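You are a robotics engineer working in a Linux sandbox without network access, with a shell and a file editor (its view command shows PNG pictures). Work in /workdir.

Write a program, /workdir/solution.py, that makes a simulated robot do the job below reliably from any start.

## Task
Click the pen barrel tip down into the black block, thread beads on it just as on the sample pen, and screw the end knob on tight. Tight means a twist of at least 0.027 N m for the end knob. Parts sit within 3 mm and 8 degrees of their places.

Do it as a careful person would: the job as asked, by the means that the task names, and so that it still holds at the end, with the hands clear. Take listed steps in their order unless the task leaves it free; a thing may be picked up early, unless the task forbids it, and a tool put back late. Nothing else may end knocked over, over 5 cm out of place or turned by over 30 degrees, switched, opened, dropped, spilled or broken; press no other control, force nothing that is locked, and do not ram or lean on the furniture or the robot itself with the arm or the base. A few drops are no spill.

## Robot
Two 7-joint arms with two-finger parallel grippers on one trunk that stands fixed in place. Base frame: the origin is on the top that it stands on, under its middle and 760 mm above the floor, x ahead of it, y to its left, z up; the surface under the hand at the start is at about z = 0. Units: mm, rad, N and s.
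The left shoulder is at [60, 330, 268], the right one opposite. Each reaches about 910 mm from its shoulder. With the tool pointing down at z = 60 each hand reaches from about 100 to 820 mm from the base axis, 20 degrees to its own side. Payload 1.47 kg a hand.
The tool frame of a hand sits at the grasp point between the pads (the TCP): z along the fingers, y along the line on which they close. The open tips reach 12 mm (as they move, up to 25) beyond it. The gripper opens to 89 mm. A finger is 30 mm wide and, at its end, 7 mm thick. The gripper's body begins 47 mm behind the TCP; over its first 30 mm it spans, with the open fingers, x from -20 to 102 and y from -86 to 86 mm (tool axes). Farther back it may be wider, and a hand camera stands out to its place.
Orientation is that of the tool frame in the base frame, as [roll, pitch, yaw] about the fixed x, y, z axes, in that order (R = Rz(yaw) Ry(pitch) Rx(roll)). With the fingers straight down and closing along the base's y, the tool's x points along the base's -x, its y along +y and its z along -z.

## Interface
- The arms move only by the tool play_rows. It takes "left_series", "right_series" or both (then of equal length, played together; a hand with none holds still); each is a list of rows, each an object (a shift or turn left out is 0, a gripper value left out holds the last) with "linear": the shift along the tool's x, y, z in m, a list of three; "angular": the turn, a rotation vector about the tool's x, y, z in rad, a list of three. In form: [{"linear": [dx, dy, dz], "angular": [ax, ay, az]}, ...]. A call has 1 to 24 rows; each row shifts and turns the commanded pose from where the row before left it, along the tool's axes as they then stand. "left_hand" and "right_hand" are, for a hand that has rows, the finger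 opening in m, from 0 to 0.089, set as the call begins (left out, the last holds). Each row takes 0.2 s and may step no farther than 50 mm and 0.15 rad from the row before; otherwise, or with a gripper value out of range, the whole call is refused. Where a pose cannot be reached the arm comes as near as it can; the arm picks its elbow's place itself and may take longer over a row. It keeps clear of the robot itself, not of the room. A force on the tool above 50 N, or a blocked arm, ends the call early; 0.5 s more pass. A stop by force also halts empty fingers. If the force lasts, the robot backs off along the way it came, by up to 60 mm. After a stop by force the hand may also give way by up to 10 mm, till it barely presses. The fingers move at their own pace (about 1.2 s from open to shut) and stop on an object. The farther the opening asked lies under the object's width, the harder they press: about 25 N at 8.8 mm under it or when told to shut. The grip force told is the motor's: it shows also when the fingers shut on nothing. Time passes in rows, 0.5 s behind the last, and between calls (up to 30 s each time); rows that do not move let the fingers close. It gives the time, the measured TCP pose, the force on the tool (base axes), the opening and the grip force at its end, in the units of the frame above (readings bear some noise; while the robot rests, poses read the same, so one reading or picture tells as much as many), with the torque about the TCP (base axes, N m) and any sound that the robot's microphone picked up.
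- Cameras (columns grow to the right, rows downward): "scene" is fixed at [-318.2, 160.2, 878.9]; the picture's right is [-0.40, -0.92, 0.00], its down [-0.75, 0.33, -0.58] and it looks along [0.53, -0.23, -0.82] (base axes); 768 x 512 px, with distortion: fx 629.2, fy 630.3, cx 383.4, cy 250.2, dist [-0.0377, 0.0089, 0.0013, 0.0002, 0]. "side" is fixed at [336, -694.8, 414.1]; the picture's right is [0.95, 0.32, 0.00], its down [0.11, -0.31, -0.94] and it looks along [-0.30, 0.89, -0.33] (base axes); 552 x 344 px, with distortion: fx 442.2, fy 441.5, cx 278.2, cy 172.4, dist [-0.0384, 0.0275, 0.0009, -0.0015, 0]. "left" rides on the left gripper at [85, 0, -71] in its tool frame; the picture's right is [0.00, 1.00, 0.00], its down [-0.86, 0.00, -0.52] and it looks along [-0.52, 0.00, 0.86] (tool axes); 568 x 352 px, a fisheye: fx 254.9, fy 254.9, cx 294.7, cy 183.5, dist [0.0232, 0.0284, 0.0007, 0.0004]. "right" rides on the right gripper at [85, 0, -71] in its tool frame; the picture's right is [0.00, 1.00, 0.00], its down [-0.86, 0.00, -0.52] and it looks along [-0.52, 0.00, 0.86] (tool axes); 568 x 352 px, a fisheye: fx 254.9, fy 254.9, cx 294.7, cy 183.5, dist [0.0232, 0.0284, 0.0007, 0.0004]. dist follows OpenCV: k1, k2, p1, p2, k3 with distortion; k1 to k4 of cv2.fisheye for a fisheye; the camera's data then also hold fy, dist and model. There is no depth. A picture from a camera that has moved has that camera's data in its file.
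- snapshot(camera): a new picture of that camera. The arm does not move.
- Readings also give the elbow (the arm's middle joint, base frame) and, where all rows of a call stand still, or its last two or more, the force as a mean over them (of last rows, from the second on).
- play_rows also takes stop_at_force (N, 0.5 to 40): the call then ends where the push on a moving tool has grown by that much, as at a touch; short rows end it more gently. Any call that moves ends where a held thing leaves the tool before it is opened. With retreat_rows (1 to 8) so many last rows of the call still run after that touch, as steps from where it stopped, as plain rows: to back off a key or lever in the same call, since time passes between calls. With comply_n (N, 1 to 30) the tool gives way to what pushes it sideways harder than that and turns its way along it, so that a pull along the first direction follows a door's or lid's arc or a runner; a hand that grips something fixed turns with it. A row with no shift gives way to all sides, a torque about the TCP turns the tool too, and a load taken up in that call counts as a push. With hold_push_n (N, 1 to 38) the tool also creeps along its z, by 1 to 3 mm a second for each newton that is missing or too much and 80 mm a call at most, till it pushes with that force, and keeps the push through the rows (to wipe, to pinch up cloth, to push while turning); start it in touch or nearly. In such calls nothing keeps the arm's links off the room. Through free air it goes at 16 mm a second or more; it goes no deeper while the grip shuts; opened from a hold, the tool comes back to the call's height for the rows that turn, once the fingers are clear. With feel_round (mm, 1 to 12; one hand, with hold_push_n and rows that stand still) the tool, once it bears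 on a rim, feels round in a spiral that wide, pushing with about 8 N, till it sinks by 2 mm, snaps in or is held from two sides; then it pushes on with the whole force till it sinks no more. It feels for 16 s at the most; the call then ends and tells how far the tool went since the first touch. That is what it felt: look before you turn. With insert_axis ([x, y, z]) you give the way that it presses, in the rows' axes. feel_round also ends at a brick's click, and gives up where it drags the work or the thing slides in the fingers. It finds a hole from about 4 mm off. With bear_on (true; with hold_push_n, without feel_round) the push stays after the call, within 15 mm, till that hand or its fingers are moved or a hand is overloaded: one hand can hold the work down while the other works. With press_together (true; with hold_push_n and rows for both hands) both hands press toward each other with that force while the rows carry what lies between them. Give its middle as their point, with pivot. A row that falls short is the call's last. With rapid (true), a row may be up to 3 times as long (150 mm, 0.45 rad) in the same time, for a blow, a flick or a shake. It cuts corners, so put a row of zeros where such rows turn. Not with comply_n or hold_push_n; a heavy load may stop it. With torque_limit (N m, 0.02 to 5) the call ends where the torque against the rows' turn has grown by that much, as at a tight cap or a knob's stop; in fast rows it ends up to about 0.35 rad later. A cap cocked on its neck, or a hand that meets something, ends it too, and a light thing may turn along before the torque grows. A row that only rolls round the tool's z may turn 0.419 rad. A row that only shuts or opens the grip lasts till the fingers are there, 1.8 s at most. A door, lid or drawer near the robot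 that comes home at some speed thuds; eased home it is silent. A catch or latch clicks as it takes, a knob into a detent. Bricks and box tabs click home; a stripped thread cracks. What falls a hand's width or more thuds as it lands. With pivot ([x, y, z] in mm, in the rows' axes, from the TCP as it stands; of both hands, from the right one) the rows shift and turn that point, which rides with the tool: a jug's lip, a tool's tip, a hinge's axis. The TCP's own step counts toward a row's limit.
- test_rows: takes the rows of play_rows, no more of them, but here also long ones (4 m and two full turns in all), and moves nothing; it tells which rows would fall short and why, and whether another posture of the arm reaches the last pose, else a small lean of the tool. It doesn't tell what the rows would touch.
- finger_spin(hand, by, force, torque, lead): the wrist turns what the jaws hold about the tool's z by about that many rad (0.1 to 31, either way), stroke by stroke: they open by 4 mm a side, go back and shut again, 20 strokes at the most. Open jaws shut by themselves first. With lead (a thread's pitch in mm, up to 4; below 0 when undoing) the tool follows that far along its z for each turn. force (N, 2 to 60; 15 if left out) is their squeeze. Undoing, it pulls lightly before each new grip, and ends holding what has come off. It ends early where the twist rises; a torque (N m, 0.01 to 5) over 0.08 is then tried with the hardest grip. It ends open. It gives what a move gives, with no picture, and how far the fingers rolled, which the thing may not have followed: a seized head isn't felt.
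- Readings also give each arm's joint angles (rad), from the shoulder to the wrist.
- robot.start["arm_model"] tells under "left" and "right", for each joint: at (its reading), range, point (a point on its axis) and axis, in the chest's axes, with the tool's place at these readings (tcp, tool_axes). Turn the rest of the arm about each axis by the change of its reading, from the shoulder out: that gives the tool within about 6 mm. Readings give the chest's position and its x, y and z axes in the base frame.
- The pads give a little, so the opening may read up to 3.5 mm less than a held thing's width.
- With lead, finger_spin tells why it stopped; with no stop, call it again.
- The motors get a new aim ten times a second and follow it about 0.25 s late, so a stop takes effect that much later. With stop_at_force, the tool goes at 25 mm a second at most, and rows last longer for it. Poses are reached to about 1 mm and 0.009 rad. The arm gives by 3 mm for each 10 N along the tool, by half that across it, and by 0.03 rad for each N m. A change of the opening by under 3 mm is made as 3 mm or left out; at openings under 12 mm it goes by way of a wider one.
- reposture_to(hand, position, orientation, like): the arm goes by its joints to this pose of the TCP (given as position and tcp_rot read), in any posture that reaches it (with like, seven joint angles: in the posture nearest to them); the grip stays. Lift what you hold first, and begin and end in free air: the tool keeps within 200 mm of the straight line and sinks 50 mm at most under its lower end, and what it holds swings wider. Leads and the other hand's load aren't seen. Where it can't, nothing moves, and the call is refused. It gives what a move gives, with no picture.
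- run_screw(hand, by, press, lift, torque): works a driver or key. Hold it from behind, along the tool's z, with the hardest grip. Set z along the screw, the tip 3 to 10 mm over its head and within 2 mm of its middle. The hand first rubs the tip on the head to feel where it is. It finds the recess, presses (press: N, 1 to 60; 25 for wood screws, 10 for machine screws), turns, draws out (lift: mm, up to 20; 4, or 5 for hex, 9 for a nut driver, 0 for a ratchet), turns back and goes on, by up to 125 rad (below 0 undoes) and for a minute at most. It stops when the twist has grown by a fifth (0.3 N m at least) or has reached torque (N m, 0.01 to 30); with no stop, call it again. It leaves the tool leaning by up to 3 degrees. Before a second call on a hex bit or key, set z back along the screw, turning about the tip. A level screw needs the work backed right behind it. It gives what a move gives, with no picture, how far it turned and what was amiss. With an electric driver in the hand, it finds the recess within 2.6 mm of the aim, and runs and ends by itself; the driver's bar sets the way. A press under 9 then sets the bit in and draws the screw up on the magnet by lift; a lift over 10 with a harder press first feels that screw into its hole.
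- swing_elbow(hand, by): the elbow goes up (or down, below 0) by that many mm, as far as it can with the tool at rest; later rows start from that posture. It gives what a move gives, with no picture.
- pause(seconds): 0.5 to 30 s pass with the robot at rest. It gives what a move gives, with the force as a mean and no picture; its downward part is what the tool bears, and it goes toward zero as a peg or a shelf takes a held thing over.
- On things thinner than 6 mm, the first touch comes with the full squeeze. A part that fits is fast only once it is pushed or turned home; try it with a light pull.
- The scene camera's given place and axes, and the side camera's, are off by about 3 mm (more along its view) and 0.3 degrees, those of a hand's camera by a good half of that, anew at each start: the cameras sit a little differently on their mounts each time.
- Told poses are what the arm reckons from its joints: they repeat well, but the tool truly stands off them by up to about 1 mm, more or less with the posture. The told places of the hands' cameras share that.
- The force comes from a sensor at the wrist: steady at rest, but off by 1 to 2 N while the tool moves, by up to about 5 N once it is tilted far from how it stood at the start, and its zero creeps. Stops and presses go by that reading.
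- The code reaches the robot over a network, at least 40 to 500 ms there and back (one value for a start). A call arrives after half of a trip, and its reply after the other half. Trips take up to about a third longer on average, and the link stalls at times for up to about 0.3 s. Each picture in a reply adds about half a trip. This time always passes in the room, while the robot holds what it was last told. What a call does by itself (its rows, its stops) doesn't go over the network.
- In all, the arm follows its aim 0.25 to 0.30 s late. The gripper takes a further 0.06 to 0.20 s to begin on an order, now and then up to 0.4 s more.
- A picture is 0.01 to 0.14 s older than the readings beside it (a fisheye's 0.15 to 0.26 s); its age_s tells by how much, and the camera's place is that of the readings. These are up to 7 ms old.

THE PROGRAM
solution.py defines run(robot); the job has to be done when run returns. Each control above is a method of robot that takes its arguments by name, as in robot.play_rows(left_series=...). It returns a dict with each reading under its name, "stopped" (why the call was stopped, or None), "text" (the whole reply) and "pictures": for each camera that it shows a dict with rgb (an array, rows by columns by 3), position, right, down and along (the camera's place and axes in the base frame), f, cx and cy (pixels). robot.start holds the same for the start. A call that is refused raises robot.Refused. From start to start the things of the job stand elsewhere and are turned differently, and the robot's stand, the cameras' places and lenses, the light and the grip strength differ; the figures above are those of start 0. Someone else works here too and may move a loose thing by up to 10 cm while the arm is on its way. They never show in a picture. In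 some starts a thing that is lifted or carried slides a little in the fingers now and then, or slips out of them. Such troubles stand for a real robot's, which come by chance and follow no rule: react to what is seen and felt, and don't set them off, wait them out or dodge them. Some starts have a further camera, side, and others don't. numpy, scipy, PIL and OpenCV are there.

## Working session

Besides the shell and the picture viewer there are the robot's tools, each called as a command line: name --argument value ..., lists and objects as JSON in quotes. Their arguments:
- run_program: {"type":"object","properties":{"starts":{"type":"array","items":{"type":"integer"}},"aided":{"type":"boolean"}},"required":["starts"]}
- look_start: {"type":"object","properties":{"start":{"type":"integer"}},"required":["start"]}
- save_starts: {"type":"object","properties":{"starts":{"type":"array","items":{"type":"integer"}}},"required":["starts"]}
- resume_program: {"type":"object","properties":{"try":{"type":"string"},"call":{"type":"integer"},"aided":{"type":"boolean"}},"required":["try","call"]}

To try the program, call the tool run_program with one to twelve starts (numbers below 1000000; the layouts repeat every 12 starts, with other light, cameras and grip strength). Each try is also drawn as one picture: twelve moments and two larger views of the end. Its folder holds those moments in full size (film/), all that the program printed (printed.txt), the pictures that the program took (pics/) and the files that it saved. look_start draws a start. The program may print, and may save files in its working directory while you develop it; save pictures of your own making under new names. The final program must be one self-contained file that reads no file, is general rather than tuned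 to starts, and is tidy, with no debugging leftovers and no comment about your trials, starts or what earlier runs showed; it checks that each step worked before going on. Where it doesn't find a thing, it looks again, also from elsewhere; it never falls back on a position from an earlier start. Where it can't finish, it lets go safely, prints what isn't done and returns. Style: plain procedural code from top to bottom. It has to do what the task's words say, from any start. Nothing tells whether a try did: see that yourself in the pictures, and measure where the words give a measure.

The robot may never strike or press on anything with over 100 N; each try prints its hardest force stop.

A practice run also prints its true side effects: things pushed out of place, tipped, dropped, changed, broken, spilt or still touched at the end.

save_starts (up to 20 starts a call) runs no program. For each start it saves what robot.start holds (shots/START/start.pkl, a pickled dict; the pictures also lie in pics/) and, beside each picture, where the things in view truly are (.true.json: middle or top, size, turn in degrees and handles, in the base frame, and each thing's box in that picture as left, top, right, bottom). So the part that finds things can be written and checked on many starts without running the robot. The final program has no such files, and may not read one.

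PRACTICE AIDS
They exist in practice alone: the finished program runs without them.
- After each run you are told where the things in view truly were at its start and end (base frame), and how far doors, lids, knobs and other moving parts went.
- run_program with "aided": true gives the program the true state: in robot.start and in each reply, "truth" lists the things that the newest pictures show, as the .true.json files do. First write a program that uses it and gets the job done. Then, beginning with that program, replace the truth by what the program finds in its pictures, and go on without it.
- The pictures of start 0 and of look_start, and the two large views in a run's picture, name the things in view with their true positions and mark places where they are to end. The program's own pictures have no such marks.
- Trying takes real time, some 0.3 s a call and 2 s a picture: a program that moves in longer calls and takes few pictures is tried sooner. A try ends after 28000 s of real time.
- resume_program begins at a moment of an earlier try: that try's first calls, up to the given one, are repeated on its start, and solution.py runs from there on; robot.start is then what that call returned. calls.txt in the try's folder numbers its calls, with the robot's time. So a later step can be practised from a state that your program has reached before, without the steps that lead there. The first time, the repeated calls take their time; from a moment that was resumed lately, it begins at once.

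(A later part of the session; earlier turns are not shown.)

run_program --starts '[228,229,230,231,232,233,234,235,236,237,238,239]' --aided false

```text
start 228: the program ran to its end; ended at 1226 s after 629 calls; force stops 0; side effects: none; picture: runs/038_start228/film.png
truly, at the start (base frame, mm): steel pen block middle [164.0, 2.0, 24.0], turned -104.0 degrees; round bead middle [79.0, 159.0, 12.0], turned -94.0 degrees; spacer bead middle [42.0, 246.0, 9.0], turned -94.0 degrees; round bead middle [125.0, 198.0, 12.0], turned -94.0 degrees; spacer bead middle [33.0, 121.0, 9.0], turned -94.0 degrees; round bead middle [85.0, 243.0, 12.0], turned -94.0 degrees; spacer bead middle [122.0, 156.0, 9.0], turned -94.0 degrees; round bead middle [39.0, 204.0, 12.0], turned -94.0 degrees; spacer bead middle [76.0, 117.0, 9.0], turned -94.0 degrees; round bead middle [118.0, 114.0, 12.0], turned -94.0 degrees; pen barrel middle [93.0, -114.0, 20.0], turned -144.0 degrees; end knob middle [82.0, 201.0, 13.0], turned -94.0 degrees; sample pen middle [202.0, 140.0, 100.0], turned -90.0 degrees; rubber stamp middle [480.0, 550.0, 39.0], turned -80.0 degrees; flamingo pencil pouch flap middle [340.0, 72.0, 13.0], turned to -0.0 degrees (shut 0.0, open 40.0); gem painting kit middle [417.0, 11.0, 10.0], turned -90.0 degrees
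truly, at the end (base frame, mm): steel pen block middle [164.0, 2.0, 24.0], turned -104.0 degrees; round bead middle [164.0, 3.0, 103.0], turned -66.0 degrees; spacer bead middle [164.0, 3.0, 161.0], turned 13.0 degrees; round bead middle [164.0, 2.0, 120.0], turned 12.0 degrees; spacer bead middle [164.0, 3.0, 128.0], turned -162.0 degrees; round bead middle [164.0, 2.0, 136.0], turned -168.0 degrees; spacer bead middle [164.0, 3.0, 144.0], turned -113.0 degrees; round bead middle [164.0, 3.0, 152.0], turned 29.0 degrees; spacer bead middle [164.0, 2.0, 112.0], turned -58.0 degrees; round bead middle [164.0, 3.0, 169.0], turned -78.0 degrees; pen barrel middle [164.0, 2.0, 96.0], turned 125.0 degrees; end knob middle [164.0, 3.0, 183.0], turned 31.0 degrees; rubber stamp middle [480.0, 550.0, 39.0], turned -80.0 degrees; ink pad middle [460.0, 680.0, 8.0], turned -90.0 degrees; filled resin mould middle [505.0, -450.0, 7.0], turned -90.0 degrees; badge blank middle [640.0, 590.0, 3.0], turned -90.0 degrees
truly, parts that move: flamingo pencil pouch flap turns from 0 (shut) to 40 (open) degrees: -0 at the start, -0 to -0 on the way, -0 at the end; flamingo pencil pouch zip slider slides from 0 (shut) to 209 (open) mm: 0 at the start, 0 to 0 on the way, 0 at the end; badge press lever turns from -80 (shut) to 6 (open) degrees: -80 at the start, -80 to -80 on the way, -80 at the end; mesh zip pouch zip slider slides from 0 (shut) to 181 (open) mm: 0 at the start, 0 to 0 on the way, 0 at the end; mesh zip pouch flap turns from 0 (shut) to 40 (open) degrees: -0 at the start, -0 to -0 on the way, -0 at the end
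Done: the barrel is seated, 9 beads are threaded and the knob is tight.

start 229: the program ran to its end; ended at 964 s after 592 calls; force stops 0; side effects: none; picture: runs/038_start229/film.png
truly, at the start (base frame, mm): steel pen block middle [103.0, 18.0, 24.0], turned -94.0 degrees; round bead middle [85.0, 149.0, 12.0], turned -87.0 degrees; spacer bead middle [39.0, 231.0, 9.0], turned -87.0 degrees; round bead middle [126.0, 193.0, 12.0], turned -87.0 degrees; spacer bead middle [44.0, 105.0, 9.0], turned -87.0 degrees; round bead middle [82.0, 233.0, 12.0], turned -87.0 degrees; spacer bead middle [128.0, 151.0, 9.0], turned -87.0 degrees; round bead middle [40.0, 189.0, 12.0], turned -87.0 degrees; spacer bead middle [87.0, 107.0, 9.0], turned -87.0 degrees; round bead middle [130.0, 109.0, 12.0], turned -87.0 degrees; pen barrel middle [90.0, -115.0, 20.0], turned 179.0 degrees; end knob middle [83.0, 191.0, 13.0], turned -87.0 degrees; beaded pen middle [481.0, 70.0, 13.0], turned -108.0 degrees; flamingo pencil pouch zip slider middle [396.0, 169.0, 25.0], slid to 0.0 (shut 0.0, open 209.0); wrapped leopard purse middle [402.0, 138.0, 12.0], turned -90.0 degrees; satin pouch middle [461.0, 30.0, 2.0], turned -90.0 degrees
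truly, at the end (base frame, mm): steel pen block middle [103.0, 18.0, 24.0], turned -94.0 degrees; round bead middle [103.0, 18.0, 103.0], turned -18.0 degrees; spacer bead middle [104.0, 18.0, 161.0], turned 64.0 degrees; round bead middle [104.0, 18.0, 120.0], turned -89.0 degrees; spacer bead middle [104.0, 18.0, 128.0], turned -118.0 degrees; round bead middle [104.0, 18.0, 136.0], turned -118.0 degrees; spacer bead middle [104.0, 18.0, 144.0], turned -67.0 degrees; round bead middle [104.0, 18.0, 152.0], turned 21.0 degrees; spacer bead middle [104.0, 18.0, 112.0], turned -127.0 degrees; round bead middle [104.0, 18.0, 169.0], turned -65.0 degrees; pen barrel middle [104.0, 18.0, 96.0], turned 141.0 degrees; end knob middle [104.0, 19.0, 183.0], turned -33.0 degrees; rubber stamp middle [480.0, 550.0, 39.0], turned -80.0 degrees; ink pad middle [460.0, 680.0, 8.0], turned -90.0 degrees; filled resin mould middle [505.0, -450.0, 7.0], turned -90.0 degrees; badge blank middle [640.0, 590.0, 3.0], turned -90.0 degrees
truly, parts that move: flamingo pencil pouch zip slider slides from 0 (shut) to 209 (open) mm: 0 at the start, 0 to 0 on the way, 0 at the end; flamingo pencil pouch flap turns from 0 (shut) to 40 (open) degrees: -0 at the start, -0 to -0 on the way, -0 at the end; badge press lever turns from -80 (shut) to 6 (open) degrees: -80 at the start, -80 to -80 on the way, -80 at the end; mesh zip pouch flap turns from 0 (shut) to 40 (open) degrees: -0 at the start, -0 to -0 on the way, -0 at the end
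Done: the barrel is seated, 9 beads are threaded and the knob is tight.

start 230: the program ran to its end; ended at 951 s after 488 calls; force stops 0; side effects: none; picture: runs/038_start230/film.png
truly, at the start (base frame, mm): steel pen block middle [90.0, -77.0, 24.0], turned -90.0 degrees; round bead middle [22.0, 130.0, 12.0], turned -95.0 degrees; spacer bead middle [-13.0, 218.0, 9.0], turned -95.0 degrees; round bead middle [69.0, 168.0, 12.0], turned -95.0 degrees; spacer bead middle [-24.0, 92.0, 9.0], turned -95.0 degrees; round bead middle [30.0, 214.0, 12.0], turned -95.0 degrees; spacer bead middle [65.0, 126.0, 9.0], turned -95.0 degrees; round bead middle [-17.0, 176.0, 12.0], turned -95.0 degrees; spacer bead middle [19.0, 88.0, 9.0], turned -95.0 degrees; round bead middle [61.0, 84.0, 12.0], turned -95.0 degrees; pen barrel middle [79.0, -187.0, 20.0], turned -160.0 degrees; end knob middle [26.0, 172.0, 13.0], turned -95.0 degrees; rubber stamp middle [430.0, 500.0, 39.0], turned -80.0 degrees; beaded pen middle [431.0, 20.0, 13.0], turned -108.0 degrees; flamingo pencil pouch zip slider middle [346.0, 119.0, 25.0], slid to 0.0 (shut 0.0, open 209.0); sample pen middle [152.0, 90.0, 100.0], turned -90.0 degrees
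truly, at the end (base frame, mm): steel pen block middle [90.0, -77.0, 24.0], turned -90.0 degrees; round bead middle [89.0, -77.0, 103.0], turned -159.0 degrees; spacer bead middle [89.0, -77.0, 112.0], turned 150.0 degrees; round bead middle [89.0, -77.0, 120.0], turned -126.0 degrees; spacer bead middle [90.0, -77.0, 144.0], turned 146.0 degrees; round bead middle [89.0, -76.0, 136.0], turned -21.0 degrees; spacer bead middle [90.0, -76.0, 128.0], turned -162.0 degrees; round bead middle [89.0, -77.0, 152.0], turned -129.0 degrees; spacer bead middle [89.0, -77.0, 161.0], turned -130.0 degrees; round bead middle [89.0, -76.0, 169.0], turned -129.0 degrees; pen barrel middle [90.0, -77.0, 96.0], turned 146.0 degrees; end knob middle [89.0, -76.0, 183.0], turned -106.0 degrees; badge press lever middle [772.0, 630.0, 250.0], turned to -80.0 degrees (shut -80.0, open 6.0); rubber stamp middle [430.0, 500.0, 39.0], turned -80.0 degrees; ink pad middle [410.0, 630.0, 8.0], turned -90.0 degrees; filled resin mould middle [455.0, -500.0, 7.0], turned -90.0 degrees
truly, parts that move: flamingo pencil pouch zip slider slides from 0 (shut) to 209 (open) mm: 0 at the start, 0 to 0 on the way, 0 at the end; badge press lever turns from -80 (shut) to 6 (open) degrees: -80 at the start, -80 to -80 on the way, -80 at the end; flamingo pencil pouch flap turns from 0 (shut) to 40 (open) degrees: -0 at the start, -0 to -0 on the way, -0 at the end; mesh zip pouch flap turns from 0 (shut) to 40 (open) degrees: -0 at the start, -0 to -0 on the way, -0 at the end
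Done: the barrel is seated, 9 beads are threaded and the knob is tight.

start 231: the program ran to its end; ended at 1483 s after 794 calls; force stops 0; side effects: none; picture: runs/038_start231/film.png
truly, at the start (base frame, mm): steel pen block middle [103.0, -61.0, 24.0], turned -74.0 degrees; round bead middle [19.0, 135.0, 12.0], turned -91.0 degrees; spacer bead middle [-23.0, 219.0, 9.0], turned -91.0 degrees; round bead middle [63.0, 176.0, 12.0], turned -91.0 degrees; spacer bead middle [-25.0, 93.0, 9.0], turned -91.0 degrees; round bead middle [20.0, 219.0, 12.0], turned -91.0 degrees; spacer bead middle [62.0, 134.0, 9.0], turned -91.0 degrees; round bead middle [-23.0, 177.0, 12.0], turned -91.0 degrees; spacer bead middle [18.0, 93.0, 9.0], turned -91.0 degrees; round bead middle [61.0, 92.0, 12.0], turned -91.0 degrees; pen barrel middle [-39.0, -155.0, 20.0], turned 147.0 degrees; end knob middle [20.0, 177.0, 13.0], turned -91.0 degrees; rubber stamp middle [430.0, 500.0, 39.0], turned -80.0 degrees; flamingo pencil pouch zip slider middle [346.0, 119.0, 25.0], slid to 0.0 (shut 0.0, open 209.0); beaded pen middle [431.0, 20.0, 13.0], turned -108.0 degrees; wrapped leopard purse middle [352.0, 88.0, 12.0], turned -90.0 degrees
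truly, at the end (base frame, mm): steel pen block middle [103.0, -61.0, 24.0], turned -74.0 degrees; round bead middle [102.0, -60.0, 103.0], turned -100.0 degrees; spacer bead middle [101.0, -61.0, 112.0], turned 172.0 degrees; round bead middle [101.0, -60.0, 120.0], turned -122.0 degrees; spacer bead middle [101.0, -61.0, 144.0], turned 151.0 degrees; round bead middle [102.0, -60.0, 136.0], turned -28.0 degrees; spacer bead middle [101.0, -60.0, 128.0], turned -106.0 degrees; round bead middle [101.0, -61.0, 152.0], turned -119.0 degrees; spacer bead middle [101.0, -60.0, 161.0], turned -145.0 degrees; round bead middle [101.0, -60.0, 169.0], turned -117.0 degrees; pen barrel middle [102.0, -60.0, 96.0], turned 164.0 degrees; end knob middle [101.0, -60.0, 183.0], turned -109.0 degrees; rubber stamp middle [430.0, 500.0, 39.0], turned -80.0 degrees; ink pad middle [410.0, 630.0, 8.0], turned -90.0 degrees; filled resin mould middle [455.0, -500.0, 7.0], turned -90.0 degrees; stapler arm middle [402.0, 790.0, 41.0], turned to -0.0 degrees (shut 0.0, open 9.0)
truly, parts that move: flamingo pencil pouch zip slider slides from 0 (shut) to 209 (open) mm: 0 at the start, 0 to 0 on the way, 0 at the end; badge press lever turns from -80 (shut) to 6 (open) degrees: -80 at the start, -80 to -80 on the way, -80 at the end; flamingo pencil pouch flap turns from 0 (shut) to 40 (open) degrees: -0 at the start, -0 to -0 on the way, -0 at the end; stapler arm turns from 0 (shut) to 9 (open) degrees: -0 at the start, -0 to -0 on the way, -0 at the end; mesh zip pouch flap turns from 0 (shut) to 40 (open) degrees: -0 at the start, -0 to -0 on the way, -0 at the end
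Done: the barrel is seated, 9 beads are threaded and the knob is tight.

start 232: the program ran to its end; ended at 780 s after 444 calls; force stops 0; side effects: none; picture: runs/038_start232/film.png
truly, at the start (base frame, mm): steel pen block middle [159.0, -9.0, 24.0], turned -110.0 degrees; round bead middle [59.0, 150.0, 12.0], turned -72.0 degrees; spacer bead middle [-9.0, 216.0, 9.0], turned -72.0 degrees; round bead middle [86.0, 203.0, 12.0], turned -72.0 degrees; spacer bead middle [31.0, 96.0, 9.0], turned -72.0 degrees; round bead middle [32.0, 230.0, 12.0], turned -72.0 degrees; spacer bead middle [100.0, 163.0, 9.0], turned -72.0 degrees; round bead middle [5.0, 176.0, 12.0], turned -72.0 degrees; spacer bead middle [72.0, 110.0, 9.0], turned -72.0 degrees; round bead middle [113.0, 124.0, 12.0], turned -72.0 degrees; pen barrel middle [90.0, -124.0, 20.0], turned 148.0 degrees; end knob middle [45.0, 190.0, 13.0], turned -72.0 degrees; sample pen middle [202.0, 140.0, 100.0], turned -90.0 degrees; flamingo pencil pouch flap middle [340.0, 72.0, 13.0], turned to -0.0 degrees (shut 0.0, open 40.0); gem painting kit middle [417.0, 11.0, 10.0], turned -90.0 degrees; beaded pen middle [481.0, 70.0, 13.0], turned -108.0 degrees
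truly, at the end (base frame, mm): steel pen block middle [159.0, -9.0, 24.0], turned -110.0 degrees; round bead middle [159.0, -9.0, 103.0], turned -46.0 degrees; spacer bead middle [158.0, -10.0, 161.0], turned 158.0 degrees; round bead middle [158.0, -9.0, 120.0], turned 46.0 degrees; spacer bead middle [158.0, -10.0, 144.0], turned -118.0 degrees; round bead middle [158.0, -10.0, 136.0], turned -67.0 degrees; spacer bead middle [159.0, -10.0, 128.0], turned -135.0 degrees; round bead middle [158.0, -10.0, 152.0], turned -107.0 degrees; spacer bead middle [159.0, -9.0, 112.0], turned -138.0 degrees; round bead middle [158.0, -10.0, 169.0], turned -137.0 degrees; pen barrel middle [159.0, -10.0, 96.0], turned 126.0 degrees; end knob middle [158.0, -10.0, 183.0], turned -32.0 degrees; rubber stamp middle [480.0, 550.0, 39.0], turned -80.0 degrees; ink pad middle [460.0, 680.0, 8.0], turned -90.0 degrees; filled resin mould middle [505.0, -450.0, 7.0], turned -90.0 degrees; postal scale middle [310.0, -510.0, 9.0], turned -90.0 degrees
truly, parts that move: flamingo pencil pouch flap turns from 0 (shut) to 40 (open) degrees: -0 at the start, -0 to -0 on the way, -0 at the end; flamingo pencil pouch zip slider slides from 0 (shut) to 209 (open) mm: 0 at the start, 0 to 0 on the way, 0 at the end; badge press lever turns from -80 (shut) to 6 (open) degrees: -80 at the start, -80 to -80 on the way, -80 at the end; postal scale tare button slides from 0 (shut) to 2 (open) mm: -0 at the start, -0 to -0 on the way, -0 at the end; mesh zip pouch flap turns from 0 (shut) to 40 (open) degrees: -0 at the start, -0 to -0 on the way, -0 at the end
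Done: the barrel is seated, 9 beads are threaded and the knob is tight.

start 233: the program ran to its end; ended at 740 s after 458 calls; force stops 0; side effects: none; picture: runs/038_start233/film.png
truly, at the start (base frame, mm): steel pen block middle [107.0, -65.0, 24.0], turned -107.0 degrees; round bead middle [6.0, 131.0, 12.0], turned -93.0 degrees; spacer bead middle [-33.0, 217.0, 9.0], turned -93.0 degrees; round bead middle [51.0, 171.0, 12.0], turned -93.0 degrees; spacer bead middle [-39.0, 92.0, 9.0], turned -93.0 degrees; round bead middle [10.0, 215.0, 12.0], turned -93.0 degrees; spacer bead middle [49.0, 129.0, 9.0], turned -93.0 degrees; round bead middle [-35.0, 175.0, 12.0], turned -93.0 degrees; spacer bead middle [4.0, 89.0, 9.0], turned -93.0 degrees; round bead middle [47.0, 87.0, 12.0], turned -93.0 degrees; pen barrel middle [40.0, -167.0, 20.0], turned -164.0 degrees; end knob middle [8.0, 173.0, 13.0], turned -93.0 degrees; rubber stamp middle [430.0, 500.0, 39.0], turned -80.0 degrees; flamingo pencil pouch zip slider middle [346.0, 119.0, 25.0], slid to 0.0 (shut 0.0, open 209.0); beaded pen middle [431.0, 20.0, 13.0], turned -108.0 degrees; sample pen middle [152.0, 90.0, 100.0], turned -90.0 degrees
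truly, at the end (base frame, mm): steel pen block middle [107.0, -65.0, 24.0], turned -107.0 degrees; round bead middle [106.0, -65.0, 103.0], turned -62.0 degrees; spacer bead middle [106.0, -65.0, 112.0], turned -100.0 degrees; round bead middle [106.0, -65.0, 120.0], turned -122.0 degrees; spacer bead middle [106.0, -65.0, 144.0], turned -85.0 degrees; round bead middle [106.0, -64.0, 136.0], turned -39.0 degrees; spacer bead middle [106.0, -64.0, 128.0], turned -109.0 degrees; round bead middle [106.0, -64.0, 152.0], turned -121.0 degrees; spacer bead middle [106.0, -64.0, 161.0], turned -163.0 degrees; round bead middle [105.0, -64.0, 169.0], turned -162.0 degrees; pen barrel middle [107.0, -65.0, 96.0], turned -167.0 degrees; end knob middle [106.0, -64.0, 183.0], turned -96.0 degrees; badge press lever middle [772.0, 630.0, 250.0], turned to -80.0 degrees (shut -80.0, open 6.0); rubber stamp middle [430.0, 500.0, 39.0], turned -80.0 degrees; ink pad middle [410.0, 630.0, 8.0], turned -90.0 degrees; filled resin mould middle [455.0, -500.0, 7.0], turned -90.0 degrees
truly, parts that move: flamingo pencil pouch zip slider slides from 0 (shut) to 209 (open) mm: 0 at the start, 0 to 0 on the way, 0 at the end; badge press lever turns from -80 (shut) to 6 (open) degrees: -80 at the start, -80 to -80 on the way, -80 at the end; flamingo pencil pouch flap turns from 0 (shut) to 40 (open) degrees: -0 at the start, -0 to -0 on the way, -0 at the end; stapler arm turns from 0 (shut) to 9 (open) degrees: -0 at the start, -0 to -0 on the way, -0 at the end; mesh zip pouch flap turns from 0 (shut) to 40 (open) degrees: -0 at the start, -0 to -0 on the way, -0 at the end
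Done: the barrel is seated, 9 beads are threaded and the knob is tight.

start 234: the program ran to its end; ended at 1052 s after 554 calls; force stops 0; side effects: none; picture: runs/038_start234/film.png
truly, at the start (base frame, mm): steel pen block middle [108.0, 11.0, 24.0], turned -89.0 degrees; round bead middle [55.0, 155.0, 12.0], turned -101.0 degrees; spacer bead middle [29.0, 245.0, 9.0], turned -101.0 degrees; round bead middle [105.0, 187.0, 12.0], turned -101.0 degrees; spacer bead middle [4.0, 122.0, 9.0], turned -101.0 degrees; round bead middle [71.0, 237.0, 12.0], turned -101.0 degrees; spacer bead middle [97.0, 146.0, 9.0], turned -101.0 degrees; round bead middle [21.0, 204.0, 12.0], turned -101.0 degrees; spacer bead middle [47.0, 113.0, 9.0], turned -101.0 degrees; round bead middle [89.0, 105.0, 12.0], turned -101.0 degrees; pen barrel middle [142.0, -113.0, 20.0], turned 155.0 degrees; end knob middle [63.0, 196.0, 13.0], turned -101.0 degrees; beaded pen middle [481.0, 70.0, 13.0], turned -108.0 degrees; satin pouch middle [461.0, 30.0, 2.0], turned -90.0 degrees; gem painting kit middle [417.0, 11.0, 10.0], turned -90.0 degrees; mesh gift bag middle [499.0, 43.0, 1.0], turned -90.0 degrees
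truly, at the end (base frame, mm): steel pen block middle [108.0, 11.0, 24.0], turned -89.0 degrees; round bead middle [108.0, 11.0, 103.0], turned -67.0 degrees; spacer bead middle [107.0, 11.0, 161.0], turned 48.0 degrees; round bead middle [108.0, 10.0, 120.0], turned 17.0 degrees; spacer bead middle [108.0, 11.0, 144.0], turned 96.0 degrees; round bead middle [107.0, 11.0, 136.0], turned -170.0 degrees; spacer bead middle [108.0, 11.0, 128.0], turned 177.0 degrees; round bead middle [107.0, 11.0, 152.0], turned 107.0 degrees; spacer bead middle [108.0, 11.0, 112.0], turned -131.0 degrees; round bead middle [107.0, 11.0, 169.0], turned 167.0 degrees; pen barrel middle [108.0, 11.0, 96.0], turned 137.0 degrees; end knob middle [108.0, 11.0, 183.0], turned -68.0 degrees; rubber stamp middle [480.0, 550.0, 39.0], turned -80.0 degrees; ink pad middle [460.0, 680.0, 8.0], turned -90.0 degrees; filled resin mould middle [505.0, -450.0, 7.0], turned -90.0 degrees; postal scale middle [310.0, -510.0, 9.0], turned -90.0 degrees
truly, parts that move: flamingo pencil pouch flap turns from 0 (shut) to 40 (open) degrees: -0 at the start, -0 to -0 on the way, -0 at the end; flamingo pencil pouch zip slider slides from 0 (shut) to 209 (open) mm: 0 at the start, 0 to 0 on the way, 0 at the end; badge press lever turns from -80 (shut) to 6 (open) degrees: -80 at the start, -80 to -80 on the way, -80 at the end; stapler arm turns from 0 (shut) to 9 (open) degrees: -0 at the start, -0 to -0 on the way, -0 at the end; mesh zip pouch flap turns from 0 (shut) to 40 (open) degrees: -0 at the start, -0 to -0 on the way, -0 at the end; mesh zip pouch zip slider slides from 0 (shut) to 181 (open) mm: 0 at the start, 0 to 0 on the way, 0 at the end
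Done: the barrel is seated, 9 beads are threaded and the knob is tight.

start 235: the program ran to its end; ended at 960 s after 490 calls; force stops 0; side effects: none; picture: runs/038_start235/film.png
truly, at the start (base frame, mm): steel pen block middle [166.0, 9.0, 24.0], turned -105.0 degrees; round bead middle [19.0, 138.0, 12.0], turned -82.0 degrees; spacer bead middle [-35.0, 215.0, 9.0], turned -82.0 degrees; round bead middle [56.0, 185.0, 12.0], turned -82.0 degrees; spacer bead middle [-18.0, 91.0, 9.0], turned -82.0 degrees; round bead middle [7.0, 221.0, 12.0], turned -82.0 degrees; spacer bead middle [61.0, 144.0, 9.0], turned -82.0 degrees; round bead middle [-30.0, 174.0, 12.0], turned -82.0 degrees; spacer bead middle [24.0, 96.0, 9.0], turned -82.0 degrees; round bead middle [67.0, 102.0, 12.0], turned -82.0 degrees; pen barrel middle [43.0, -113.0, 20.0], turned 160.0 degrees; end knob middle [13.0, 180.0, 13.0], turned -82.0 degrees; sample pen middle [202.0, 140.0, 100.0], turned -90.0 degrees; gem painting kit middle [417.0, 11.0, 10.0], turned -90.0 degrees; flamingo pencil pouch flap middle [340.0, 72.0, 13.0], turned to -0.0 degrees (shut 0.0, open 40.0); beaded pen middle [481.0, 70.0, 13.0], turned -108.0 degrees
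truly, at the end (base frame, mm): steel pen block middle [166.0, 9.0, 24.0], turned -105.0 degrees; round bead middle [165.0, 8.0, 103.0], turned -60.0 degrees; spacer bead middle [164.0, 8.0, 112.0], turned -46.0 degrees; round bead middle [165.0, 8.0, 120.0], turned -38.0 degrees; spacer bead middle [164.0, 8.0, 144.0], turned 158.0 degrees; round bead middle [164.0, 8.0, 136.0], turned 154.0 degrees; spacer bead middle [164.0, 8.0, 128.0], turned -116.0 degrees; round bead middle [164.0, 8.0, 152.0], turned -112.0 degrees; spacer bead middle [164.0, 8.0, 161.0], turned -116.0 degrees; round bead middle [164.0, 8.0, 169.0], turned -116.0 degrees; pen barrel middle [165.0, 8.0, 96.0], turned 132.0 degrees; end knob middle [164.0, 8.0, 183.0], turned -101.0 degrees; rubber stamp middle [480.0, 550.0, 39.0], turned -80.0 degrees; ink pad middle [460.0, 680.0, 8.0], turned -90.0 degrees; filled resin mould middle [505.0, -450.0, 7.0], turned -90.0 degrees; badge blank middle [640.0, 590.0, 3.0], turned -90.0 degrees
truly, parts that move: flamingo pencil pouch flap turns from 0 (shut) to 40 (open) degrees: -0 at the start, -0 to -0 on the way, -0 at the end; flamingo pencil pouch zip slider slides from 0 (shut) to 209 (open) mm: 0 at the start, 0 to 0 on the way, 0 at the end; badge press lever turns from -80 (shut) to 6 (open) degrees: -80 at the start, -80 to -80 on the way, -80 at the end; mesh zip pouch flap turns from 0 (shut) to 40 (open) degrees: -0 at the start, -0 to -0 on the way, -0 at the end
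Done: the barrel is seated, 9 beads are threaded and the knob is tight.

start 236: the program ran to its end; ended at 722 s after 437 calls; force stops 0; side effects: none; picture: runs/038_start236/film.png
truly, at the start (base frame, mm): steel pen block middle [139.0, 5.0, 24.0], turned -119.0 degrees; round bead middle [34.0, 138.0, 12.0], turned -86.0 degrees; spacer bead middle [-15.0, 218.0, 9.0], turned -86.0 degrees; round bead middle [74.0, 183.0, 12.0], turned -86.0 degrees; spacer bead middle [-5.0, 93.0, 9.0], turned -86.0 degrees; round bead middle [28.0, 222.0, 12.0], turned -86.0 degrees; spacer bead middle [77.0, 141.0, 9.0], turned -86.0 degrees; round bead middle [-12.0, 177.0, 12.0], turned -86.0 degrees; spacer bead middle [37.0, 96.0, 9.0], turned -86.0 degrees; round bead middle [80.0, 100.0, 12.0], turned -86.0 degrees; pen barrel middle [40.0, -93.0, 20.0], turned -176.0 degrees; end knob middle [31.0, 180.0, 13.0], turned -86.0 degrees; sample pen middle [202.0, 140.0, 100.0], turned -90.0 degrees; flamingo pencil pouch flap middle [340.0, 72.0, 13.0], turned to -0.0 degrees (shut 0.0, open 40.0); gem painting kit middle [417.0, 11.0, 10.0], turned -90.0 degrees; flamingo pencil pouch middle [335.0, 69.0, 10.0], turned -90.0 degrees
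truly, at the end (base frame, mm): steel pen block middle [139.0, 5.0, 24.0], turned -119.0 degrees; round bead middle [139.0, 6.0, 103.0], turned -173.0 degrees; spacer bead middle [139.0, 5.0, 112.0], turned 24.0 degrees; round bead middle [139.0, 5.0, 120.0], turned -36.0 degrees; spacer bead middle [138.0, 5.0, 144.0], turned -127.0 degrees; round bead middle [139.0, 6.0, 136.0], turned 41.0 degrees; spacer bead middle [139.0, 5.0, 128.0], turned -101.0 degrees; round bead middle [138.0, 5.0, 152.0], turned -116.0 degrees; spacer bead middle [138.0, 5.0, 161.0], turned -118.0 degrees; round bead middle [138.0, 5.0, 169.0], turned 137.0 degrees; pen barrel middle [139.0, 5.0, 96.0], turned 177.0 degrees; end knob middle [138.0, 5.0, 183.0], turned -104.0 degrees; rubber stamp middle [480.0, 550.0, 39.0], turned -80.0 degrees; ink pad middle [460.0, 680.0, 8.0], turned -90.0 degrees; filled resin mould middle [505.0, -450.0, 7.0], turned -90.0 degrees; postal scale middle [310.0, -510.0, 9.0], turned -90.0 degrees
truly, parts that move: flamingo pencil pouch flap turns from 0 (shut) to 40 (open) degrees: -0 at the start, -0 to -0 on the way, -0 at the end; badge press lever turns from -80 (shut) to 6 (open) degrees: -80 at the start, -80 to -80 on the way, -80 at the end; mesh zip pouch zip slider slides from 0 (shut) to 181 (open) mm: 0 at the start, 0 to 0 on the way, 0 at the end; mesh zip pouch flap turns from 0 (shut) to 40 (open) degrees: -0 at the start, -0 to -0 on the way, -0 at the end
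Done: the barrel is seated, 9 beads are threaded and the knob is tight.

start 237: the program ran to its end; ended at 893 s after 439 calls; force stops 0; side effects: none; picture: runs/038_start237/film.png
truly, at the start (base frame, mm): steel pen block middle [168.0, -3.0, 24.0], turned -99.0 degrees; round bead middle [61.0, 136.0, 12.0], turned -76.0 degrees; spacer bead middle [-1.0, 207.0, 9.0], turned -76.0 degrees; round bead middle [92.0, 188.0, 12.0], turned -76.0 degrees; spacer bead middle [29.0, 85.0, 9.0], turned -76.0 degrees; round bead middle [40.0, 218.0, 12.0], turned -76.0 degrees; spacer bead middle [103.0, 147.0, 9.0], turned -76.0 degrees; round bead middle [9.0, 167.0, 12.0], turned -76.0 degrees; spacer bead middle [71.0, 96.0, 9.0], turned -76.0 degrees; round bead middle [113.0, 106.0, 12.0], turned -76.0 degrees; pen barrel middle [129.0, -106.0, 20.0], turned 177.0 degrees; end knob middle [51.0, 177.0, 13.0], turned -76.0 degrees; rubber stamp middle [480.0, 550.0, 39.0], turned -80.0 degrees; beaded pen middle [481.0, 70.0, 13.0], turned -108.0 degrees; gem painting kit middle [417.0, 11.0, 10.0], turned -90.0 degrees; satin pouch middle [461.0, 30.0, 2.0], turned -90.0 degrees
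truly, at the end (base frame, mm): steel pen block middle [168.0, -3.0, 24.0], turned -99.0 degrees; round bead middle [167.0, -2.0, 103.0], turned -52.0 degrees; spacer bead middle [168.0, -2.0, 112.0], turned 53.0 degrees; round bead middle [168.0, -2.0, 120.0], turned 59.0 degrees; spacer bead middle [168.0, -2.0, 144.0], turned -103.0 degrees; round bead middle [168.0, -2.0, 136.0], turned -19.0 degrees; spacer bead middle [168.0, -2.0, 128.0], turned -98.0 degrees; round bead middle [168.0, -2.0, 152.0], turned -25.0 degrees; spacer bead middle [168.0, -1.0, 161.0], turned -31.0 degrees; round bead middle [168.0, -1.0, 169.0], turned -68.0 degrees; pen barrel middle [168.0, -3.0, 96.0], turned 139.0 degrees; end knob middle [168.0, -2.0, 183.0], turned -78.0 degrees; rubber stamp middle [480.0, 550.0, 39.0], turned -80.0 degrees; ink pad middle [460.0, 680.0, 8.0], turned -90.0 degrees; filled resin mould middle [505.0, -450.0, 7.0], turned -90.0 degrees; badge blank middle [640.0, 590.0, 3.0], turned -90.0 degrees
truly, parts that move: flamingo pencil pouch flap turns from 0 (shut) to 40 (open) degrees: -0 at the start, -0 to -0 on the way, -0 at the end; badge press lever turns from -80 (shut) to 6 (open) degrees: -80 at the start, -80 to -80 on the way, -80 at the end; flamingo pencil pouch zip slider slides from 0 (shut) to 209 (open) mm: 0 at the start, 0 to 0 on the way, 0 at the end; mesh zip pouch flap turns from 0 (shut) to 40 (open) degrees: -0 at the start, -0 to -0 on the way, -0 at the end
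Done: the barrel is seated, 9 beads are threaded and the knob is tight.

start 238: the program ran to its end; ended at 716 s after 423 calls; force stops 0; side effects: none; picture: runs/038_start238/film.png
truly, at the start (base frame, mm): steel pen block middle [143.0, -21.0, 24.0], turned -102.0 degrees; round bead middle [36.0, 138.0, 12.0], turned -78.0 degrees; spacer bead middle [-23.0, 212.0, 9.0], turned -78.0 degrees; round bead middle [70.0, 188.0, 12.0], turned -78.0 degrees; spacer bead middle [3.0, 88.0, 9.0], turned -78.0 degrees; round bead middle [19.0, 220.0, 12.0], turned -78.0 degrees; spacer bead middle [79.0, 147.0, 9.0], turned -78.0 degrees; round bead middle [-14.0, 171.0, 12.0], turned -78.0 degrees; spacer bead middle [45.0, 97.0, 9.0], turned -78.0 degrees; round bead middle [87.0, 106.0, 12.0], turned -78.0 degrees; pen barrel middle [111.0, -119.0, 20.0], turned -162.0 degrees; end knob middle [28.0, 179.0, 13.0], turned -78.0 degrees; sample pen middle [202.0, 140.0, 100.0], turned -90.0 degrees; flamingo pencil pouch flap middle [340.0, 72.0, 13.0], turned to -0.0 degrees (shut 0.0, open 40.0); rubber stamp middle [480.0, 550.0, 39.0], turned -80.0 degrees; flamingo pencil pouch middle [335.0, 69.0, 10.0], turned -90.0 degrees
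truly, at the end (base frame, mm): steel pen block middle [143.0, -21.0, 24.0], turned -101.0 degrees; round bead middle [143.0, -22.0, 103.0], turned -63.0 degrees; spacer bead middle [142.0, -21.0, 112.0], turned 136.0 degrees; round bead middle [143.0, -21.0, 120.0], turned -33.0 degrees; spacer bead middle [143.0, -21.0, 144.0], turned -99.0 degrees; round bead middle [143.0, -21.0, 136.0], turned -28.0 degrees; spacer bead middle [143.0, -21.0, 128.0], turned -111.0 degrees; round bead middle [143.0, -21.0, 152.0], turned -127.0 degrees; spacer bead middle [143.0, -21.0, 161.0], turned -124.0 degrees; round bead middle [143.0, -21.0, 169.0], turned -42.0 degrees; pen barrel middle [143.0, -21.0, 96.0], turned 126.0 degrees; end knob middle [143.0, -21.0, 183.0], turned -105.0 degrees; rubber stamp middle [480.0, 550.0, 39.0], turned -80.0 degrees; ink pad middle [460.0, 680.0, 8.0], turned -90.0 degrees; filled resin mould middle [505.0, -450.0, 7.0], turned -90.0 degrees; postal scale middle [310.0, -510.0, 9.0], turned -90.0 degrees
truly, parts that move: flamingo pencil pouch flap turns from 0 (shut) to 40 (open) degrees: -0 at the start, -0 to -0 on the way, -0 at the end; flamingo pencil pouch zip slider slides from 0 (shut) to 209 (open) mm: 0 at the start, 0 to 0 on the way, 0 at the end; badge press lever turns from -80 (shut) to 6 (open) degrees: -80 at the start, -80 to -80 on the way, -80 at the end; mesh zip pouch flap turns from 0 (shut) to 40 (open) degrees: -0 at the start, -0 to -0 on the way, -0 at the end
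Done: the barrel is seated, 9 beads are threaded and the knob is tight.

start 239: the program ran to its end; ended at 851 s after 444 calls; force stops 0; side effects: none; picture: runs/038_start239/film.png
truly, at the start (base frame, mm): steel pen block middle [163.0, 11.0, 24.0], turned -101.0 degrees; round bead middle [35.0, 149.0, 12.0], turned -83.0 degrees; spacer bead middle [-18.0, 227.0, 9.0], turned -83.0 degrees; round bead middle [73.0, 196.0, 12.0], turned -83.0 degrees; spacer bead middle [-3.0, 102.0, 9.0], turned -83.0 degrees; round bead middle [25.0, 232.0, 12.0], turned -83.0 degrees; spacer bead middle [78.0, 154.0, 9.0], turned -83.0 degrees; round bead middle [-13.0, 186.0, 12.0], turned -83.0 degrees; spacer bead middle [40.0, 107.0, 9.0], turned -83.0 degrees; round bead middle [83.0, 112.0, 12.0], turned -83.0 degrees; pen barrel middle [54.0, -120.0, 20.0], turned -174.0 degrees; end knob middle [30.0, 191.0, 13.0], turned -83.0 degrees; beaded pen middle [481.0, 70.0, 13.0], turned -108.0 degrees; gem painting kit middle [417.0, 11.0, 10.0], turned -90.0 degrees; satin pouch middle [461.0, 30.0, 2.0], turned -90.0 degrees; mesh gift bag middle [499.0, 43.0, 1.0], turned -90.0 degrees
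truly, at the end (base frame, mm): steel pen block middle [163.0, 11.0, 24.0], turned -101.0 degrees; round bead middle [163.0, 11.0, 103.0], turned -68.0 degrees; spacer bead middle [162.0, 12.0, 161.0], turned 73.0 degrees; round bead middle [162.0, 12.0, 120.0], turned -39.0 degrees; spacer bead middle [163.0, 12.0, 144.0], turned -159.0 degrees; round bead middle [163.0, 12.0, 136.0], turned -151.0 degrees; spacer bead middle [162.0, 12.0, 128.0], turned -112.0 degrees; round bead middle [163.0, 12.0, 152.0], turned -112.0 degrees; spacer bead middle [163.0, 11.0, 112.0], turned -114.0 degrees; round bead middle [162.0, 12.0, 169.0], turned -128.0 degrees; pen barrel middle [163.0, 11.0, 96.0], turned 136.0 degrees; end knob middle [162.0, 12.0, 183.0], turned -30.0 degrees; rubber stamp middle [480.0, 550.0, 39.0], turned -80.0 degrees; ink pad middle [460.0, 680.0, 8.0], turned -90.0 degrees; filled resin mould middle [505.0, -450.0, 7.0], turned -90.0 degrees; badge blank middle [640.0, 590.0, 3.0], turned -90.0 degrees
truly, parts that move: flamingo pencil pouch flap turns from 0 (shut) to 40 (open) degrees: -0 at the start, -0 to -0 on the way, -0 at the end; flamingo pencil pouch zip slider slides from 0 (shut) to 209 (open) mm: 0 at the start, 0 to 0 on the way, 0 at the end; badge press lever turns from -80 (shut) to 6 (open) degrees: -80 at the start, -80 to -80 on the way, -80 at the end; mesh zip pouch flap turns from 0 (shut) to 40 (open) degrees: -0 at the start, -0 to -0 on the way, -0 at the end
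Done: the barrel is seated, 9 beads are threaded and the knob is tight.
```

View /workdir/runs/038_start231/film.png

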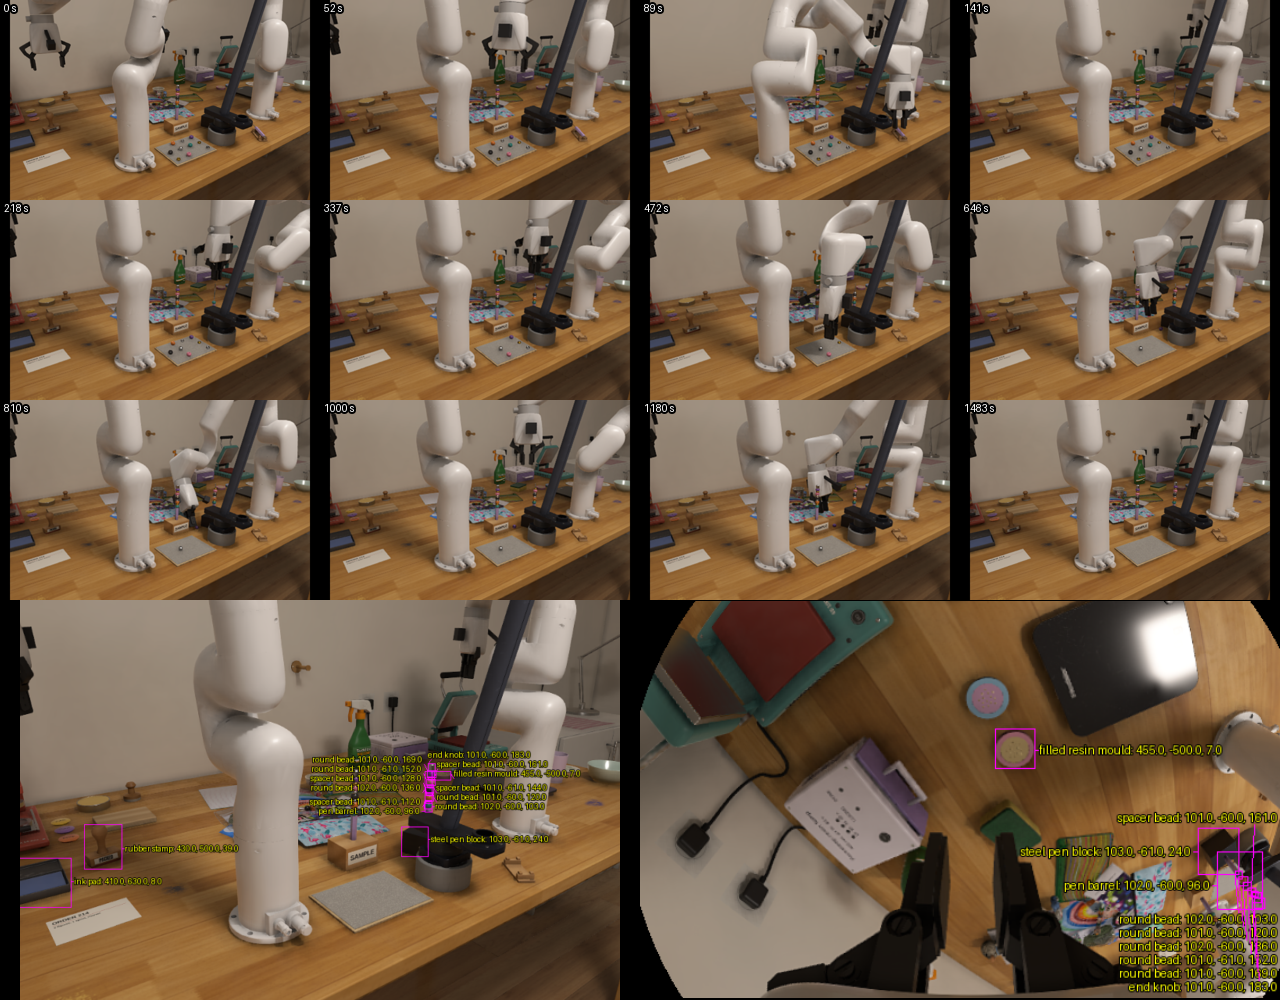

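```bash
cd /workdir && tail -12 runs/038_start231/calls.txt | cut -c1-400; grep -c . runs/038_start231/calls.txt; grep -h -i 'thud\|click\|crack' runs/038*/calls.txt | cut -c1-200 | head -20; cat runs/038*/printed.txt
```

```text
781 1445.1 s finger_spin
782 1446.1 s play_rows
783 1447.1 s play_rows
784 1459.8 s finger_spin
785 1460.7 s play_rows
786 1461.7 s play_rows
787 1473.5 s finger_spin
788 1474.8 s play_rows
789 1475.8 s reposture_to
790 1478.5 s reposture_to
791 1480.3 s reposture_to
792 1482.8 s reposture_to
792
Done: the barrel is seated, 9 beads are threaded and the knob is tight.
Done: the barrel is seated, 9 beads are threaded and the knob is tight.
Done: the barrel is seated, 9 beads are threaded and the knob is tight.
Done: the barrel is seated, 9 beads are threaded and the knob is tight.
Done: the barrel is seated, 9 beads are threaded and the knob is tight.
Done: the barrel is seated, 9 beads are threaded and the knob is tight.
Done: the barrel is seated, 9 beads are threaded and the knob is tight.
Done: the barrel is seated, 9 beads are threaded and the knob is tight.
Done: the barrel is seated, 9 beads are threaded and the knob is tight.
Done: the barrel is seated, 9 beads are threaded and the knob is tight.
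Done: the barrel is seated, 9 beads are threaded and the knob is tight.
Done: the barrel is seated, 9 beads are threaded and the knob is tight.
```

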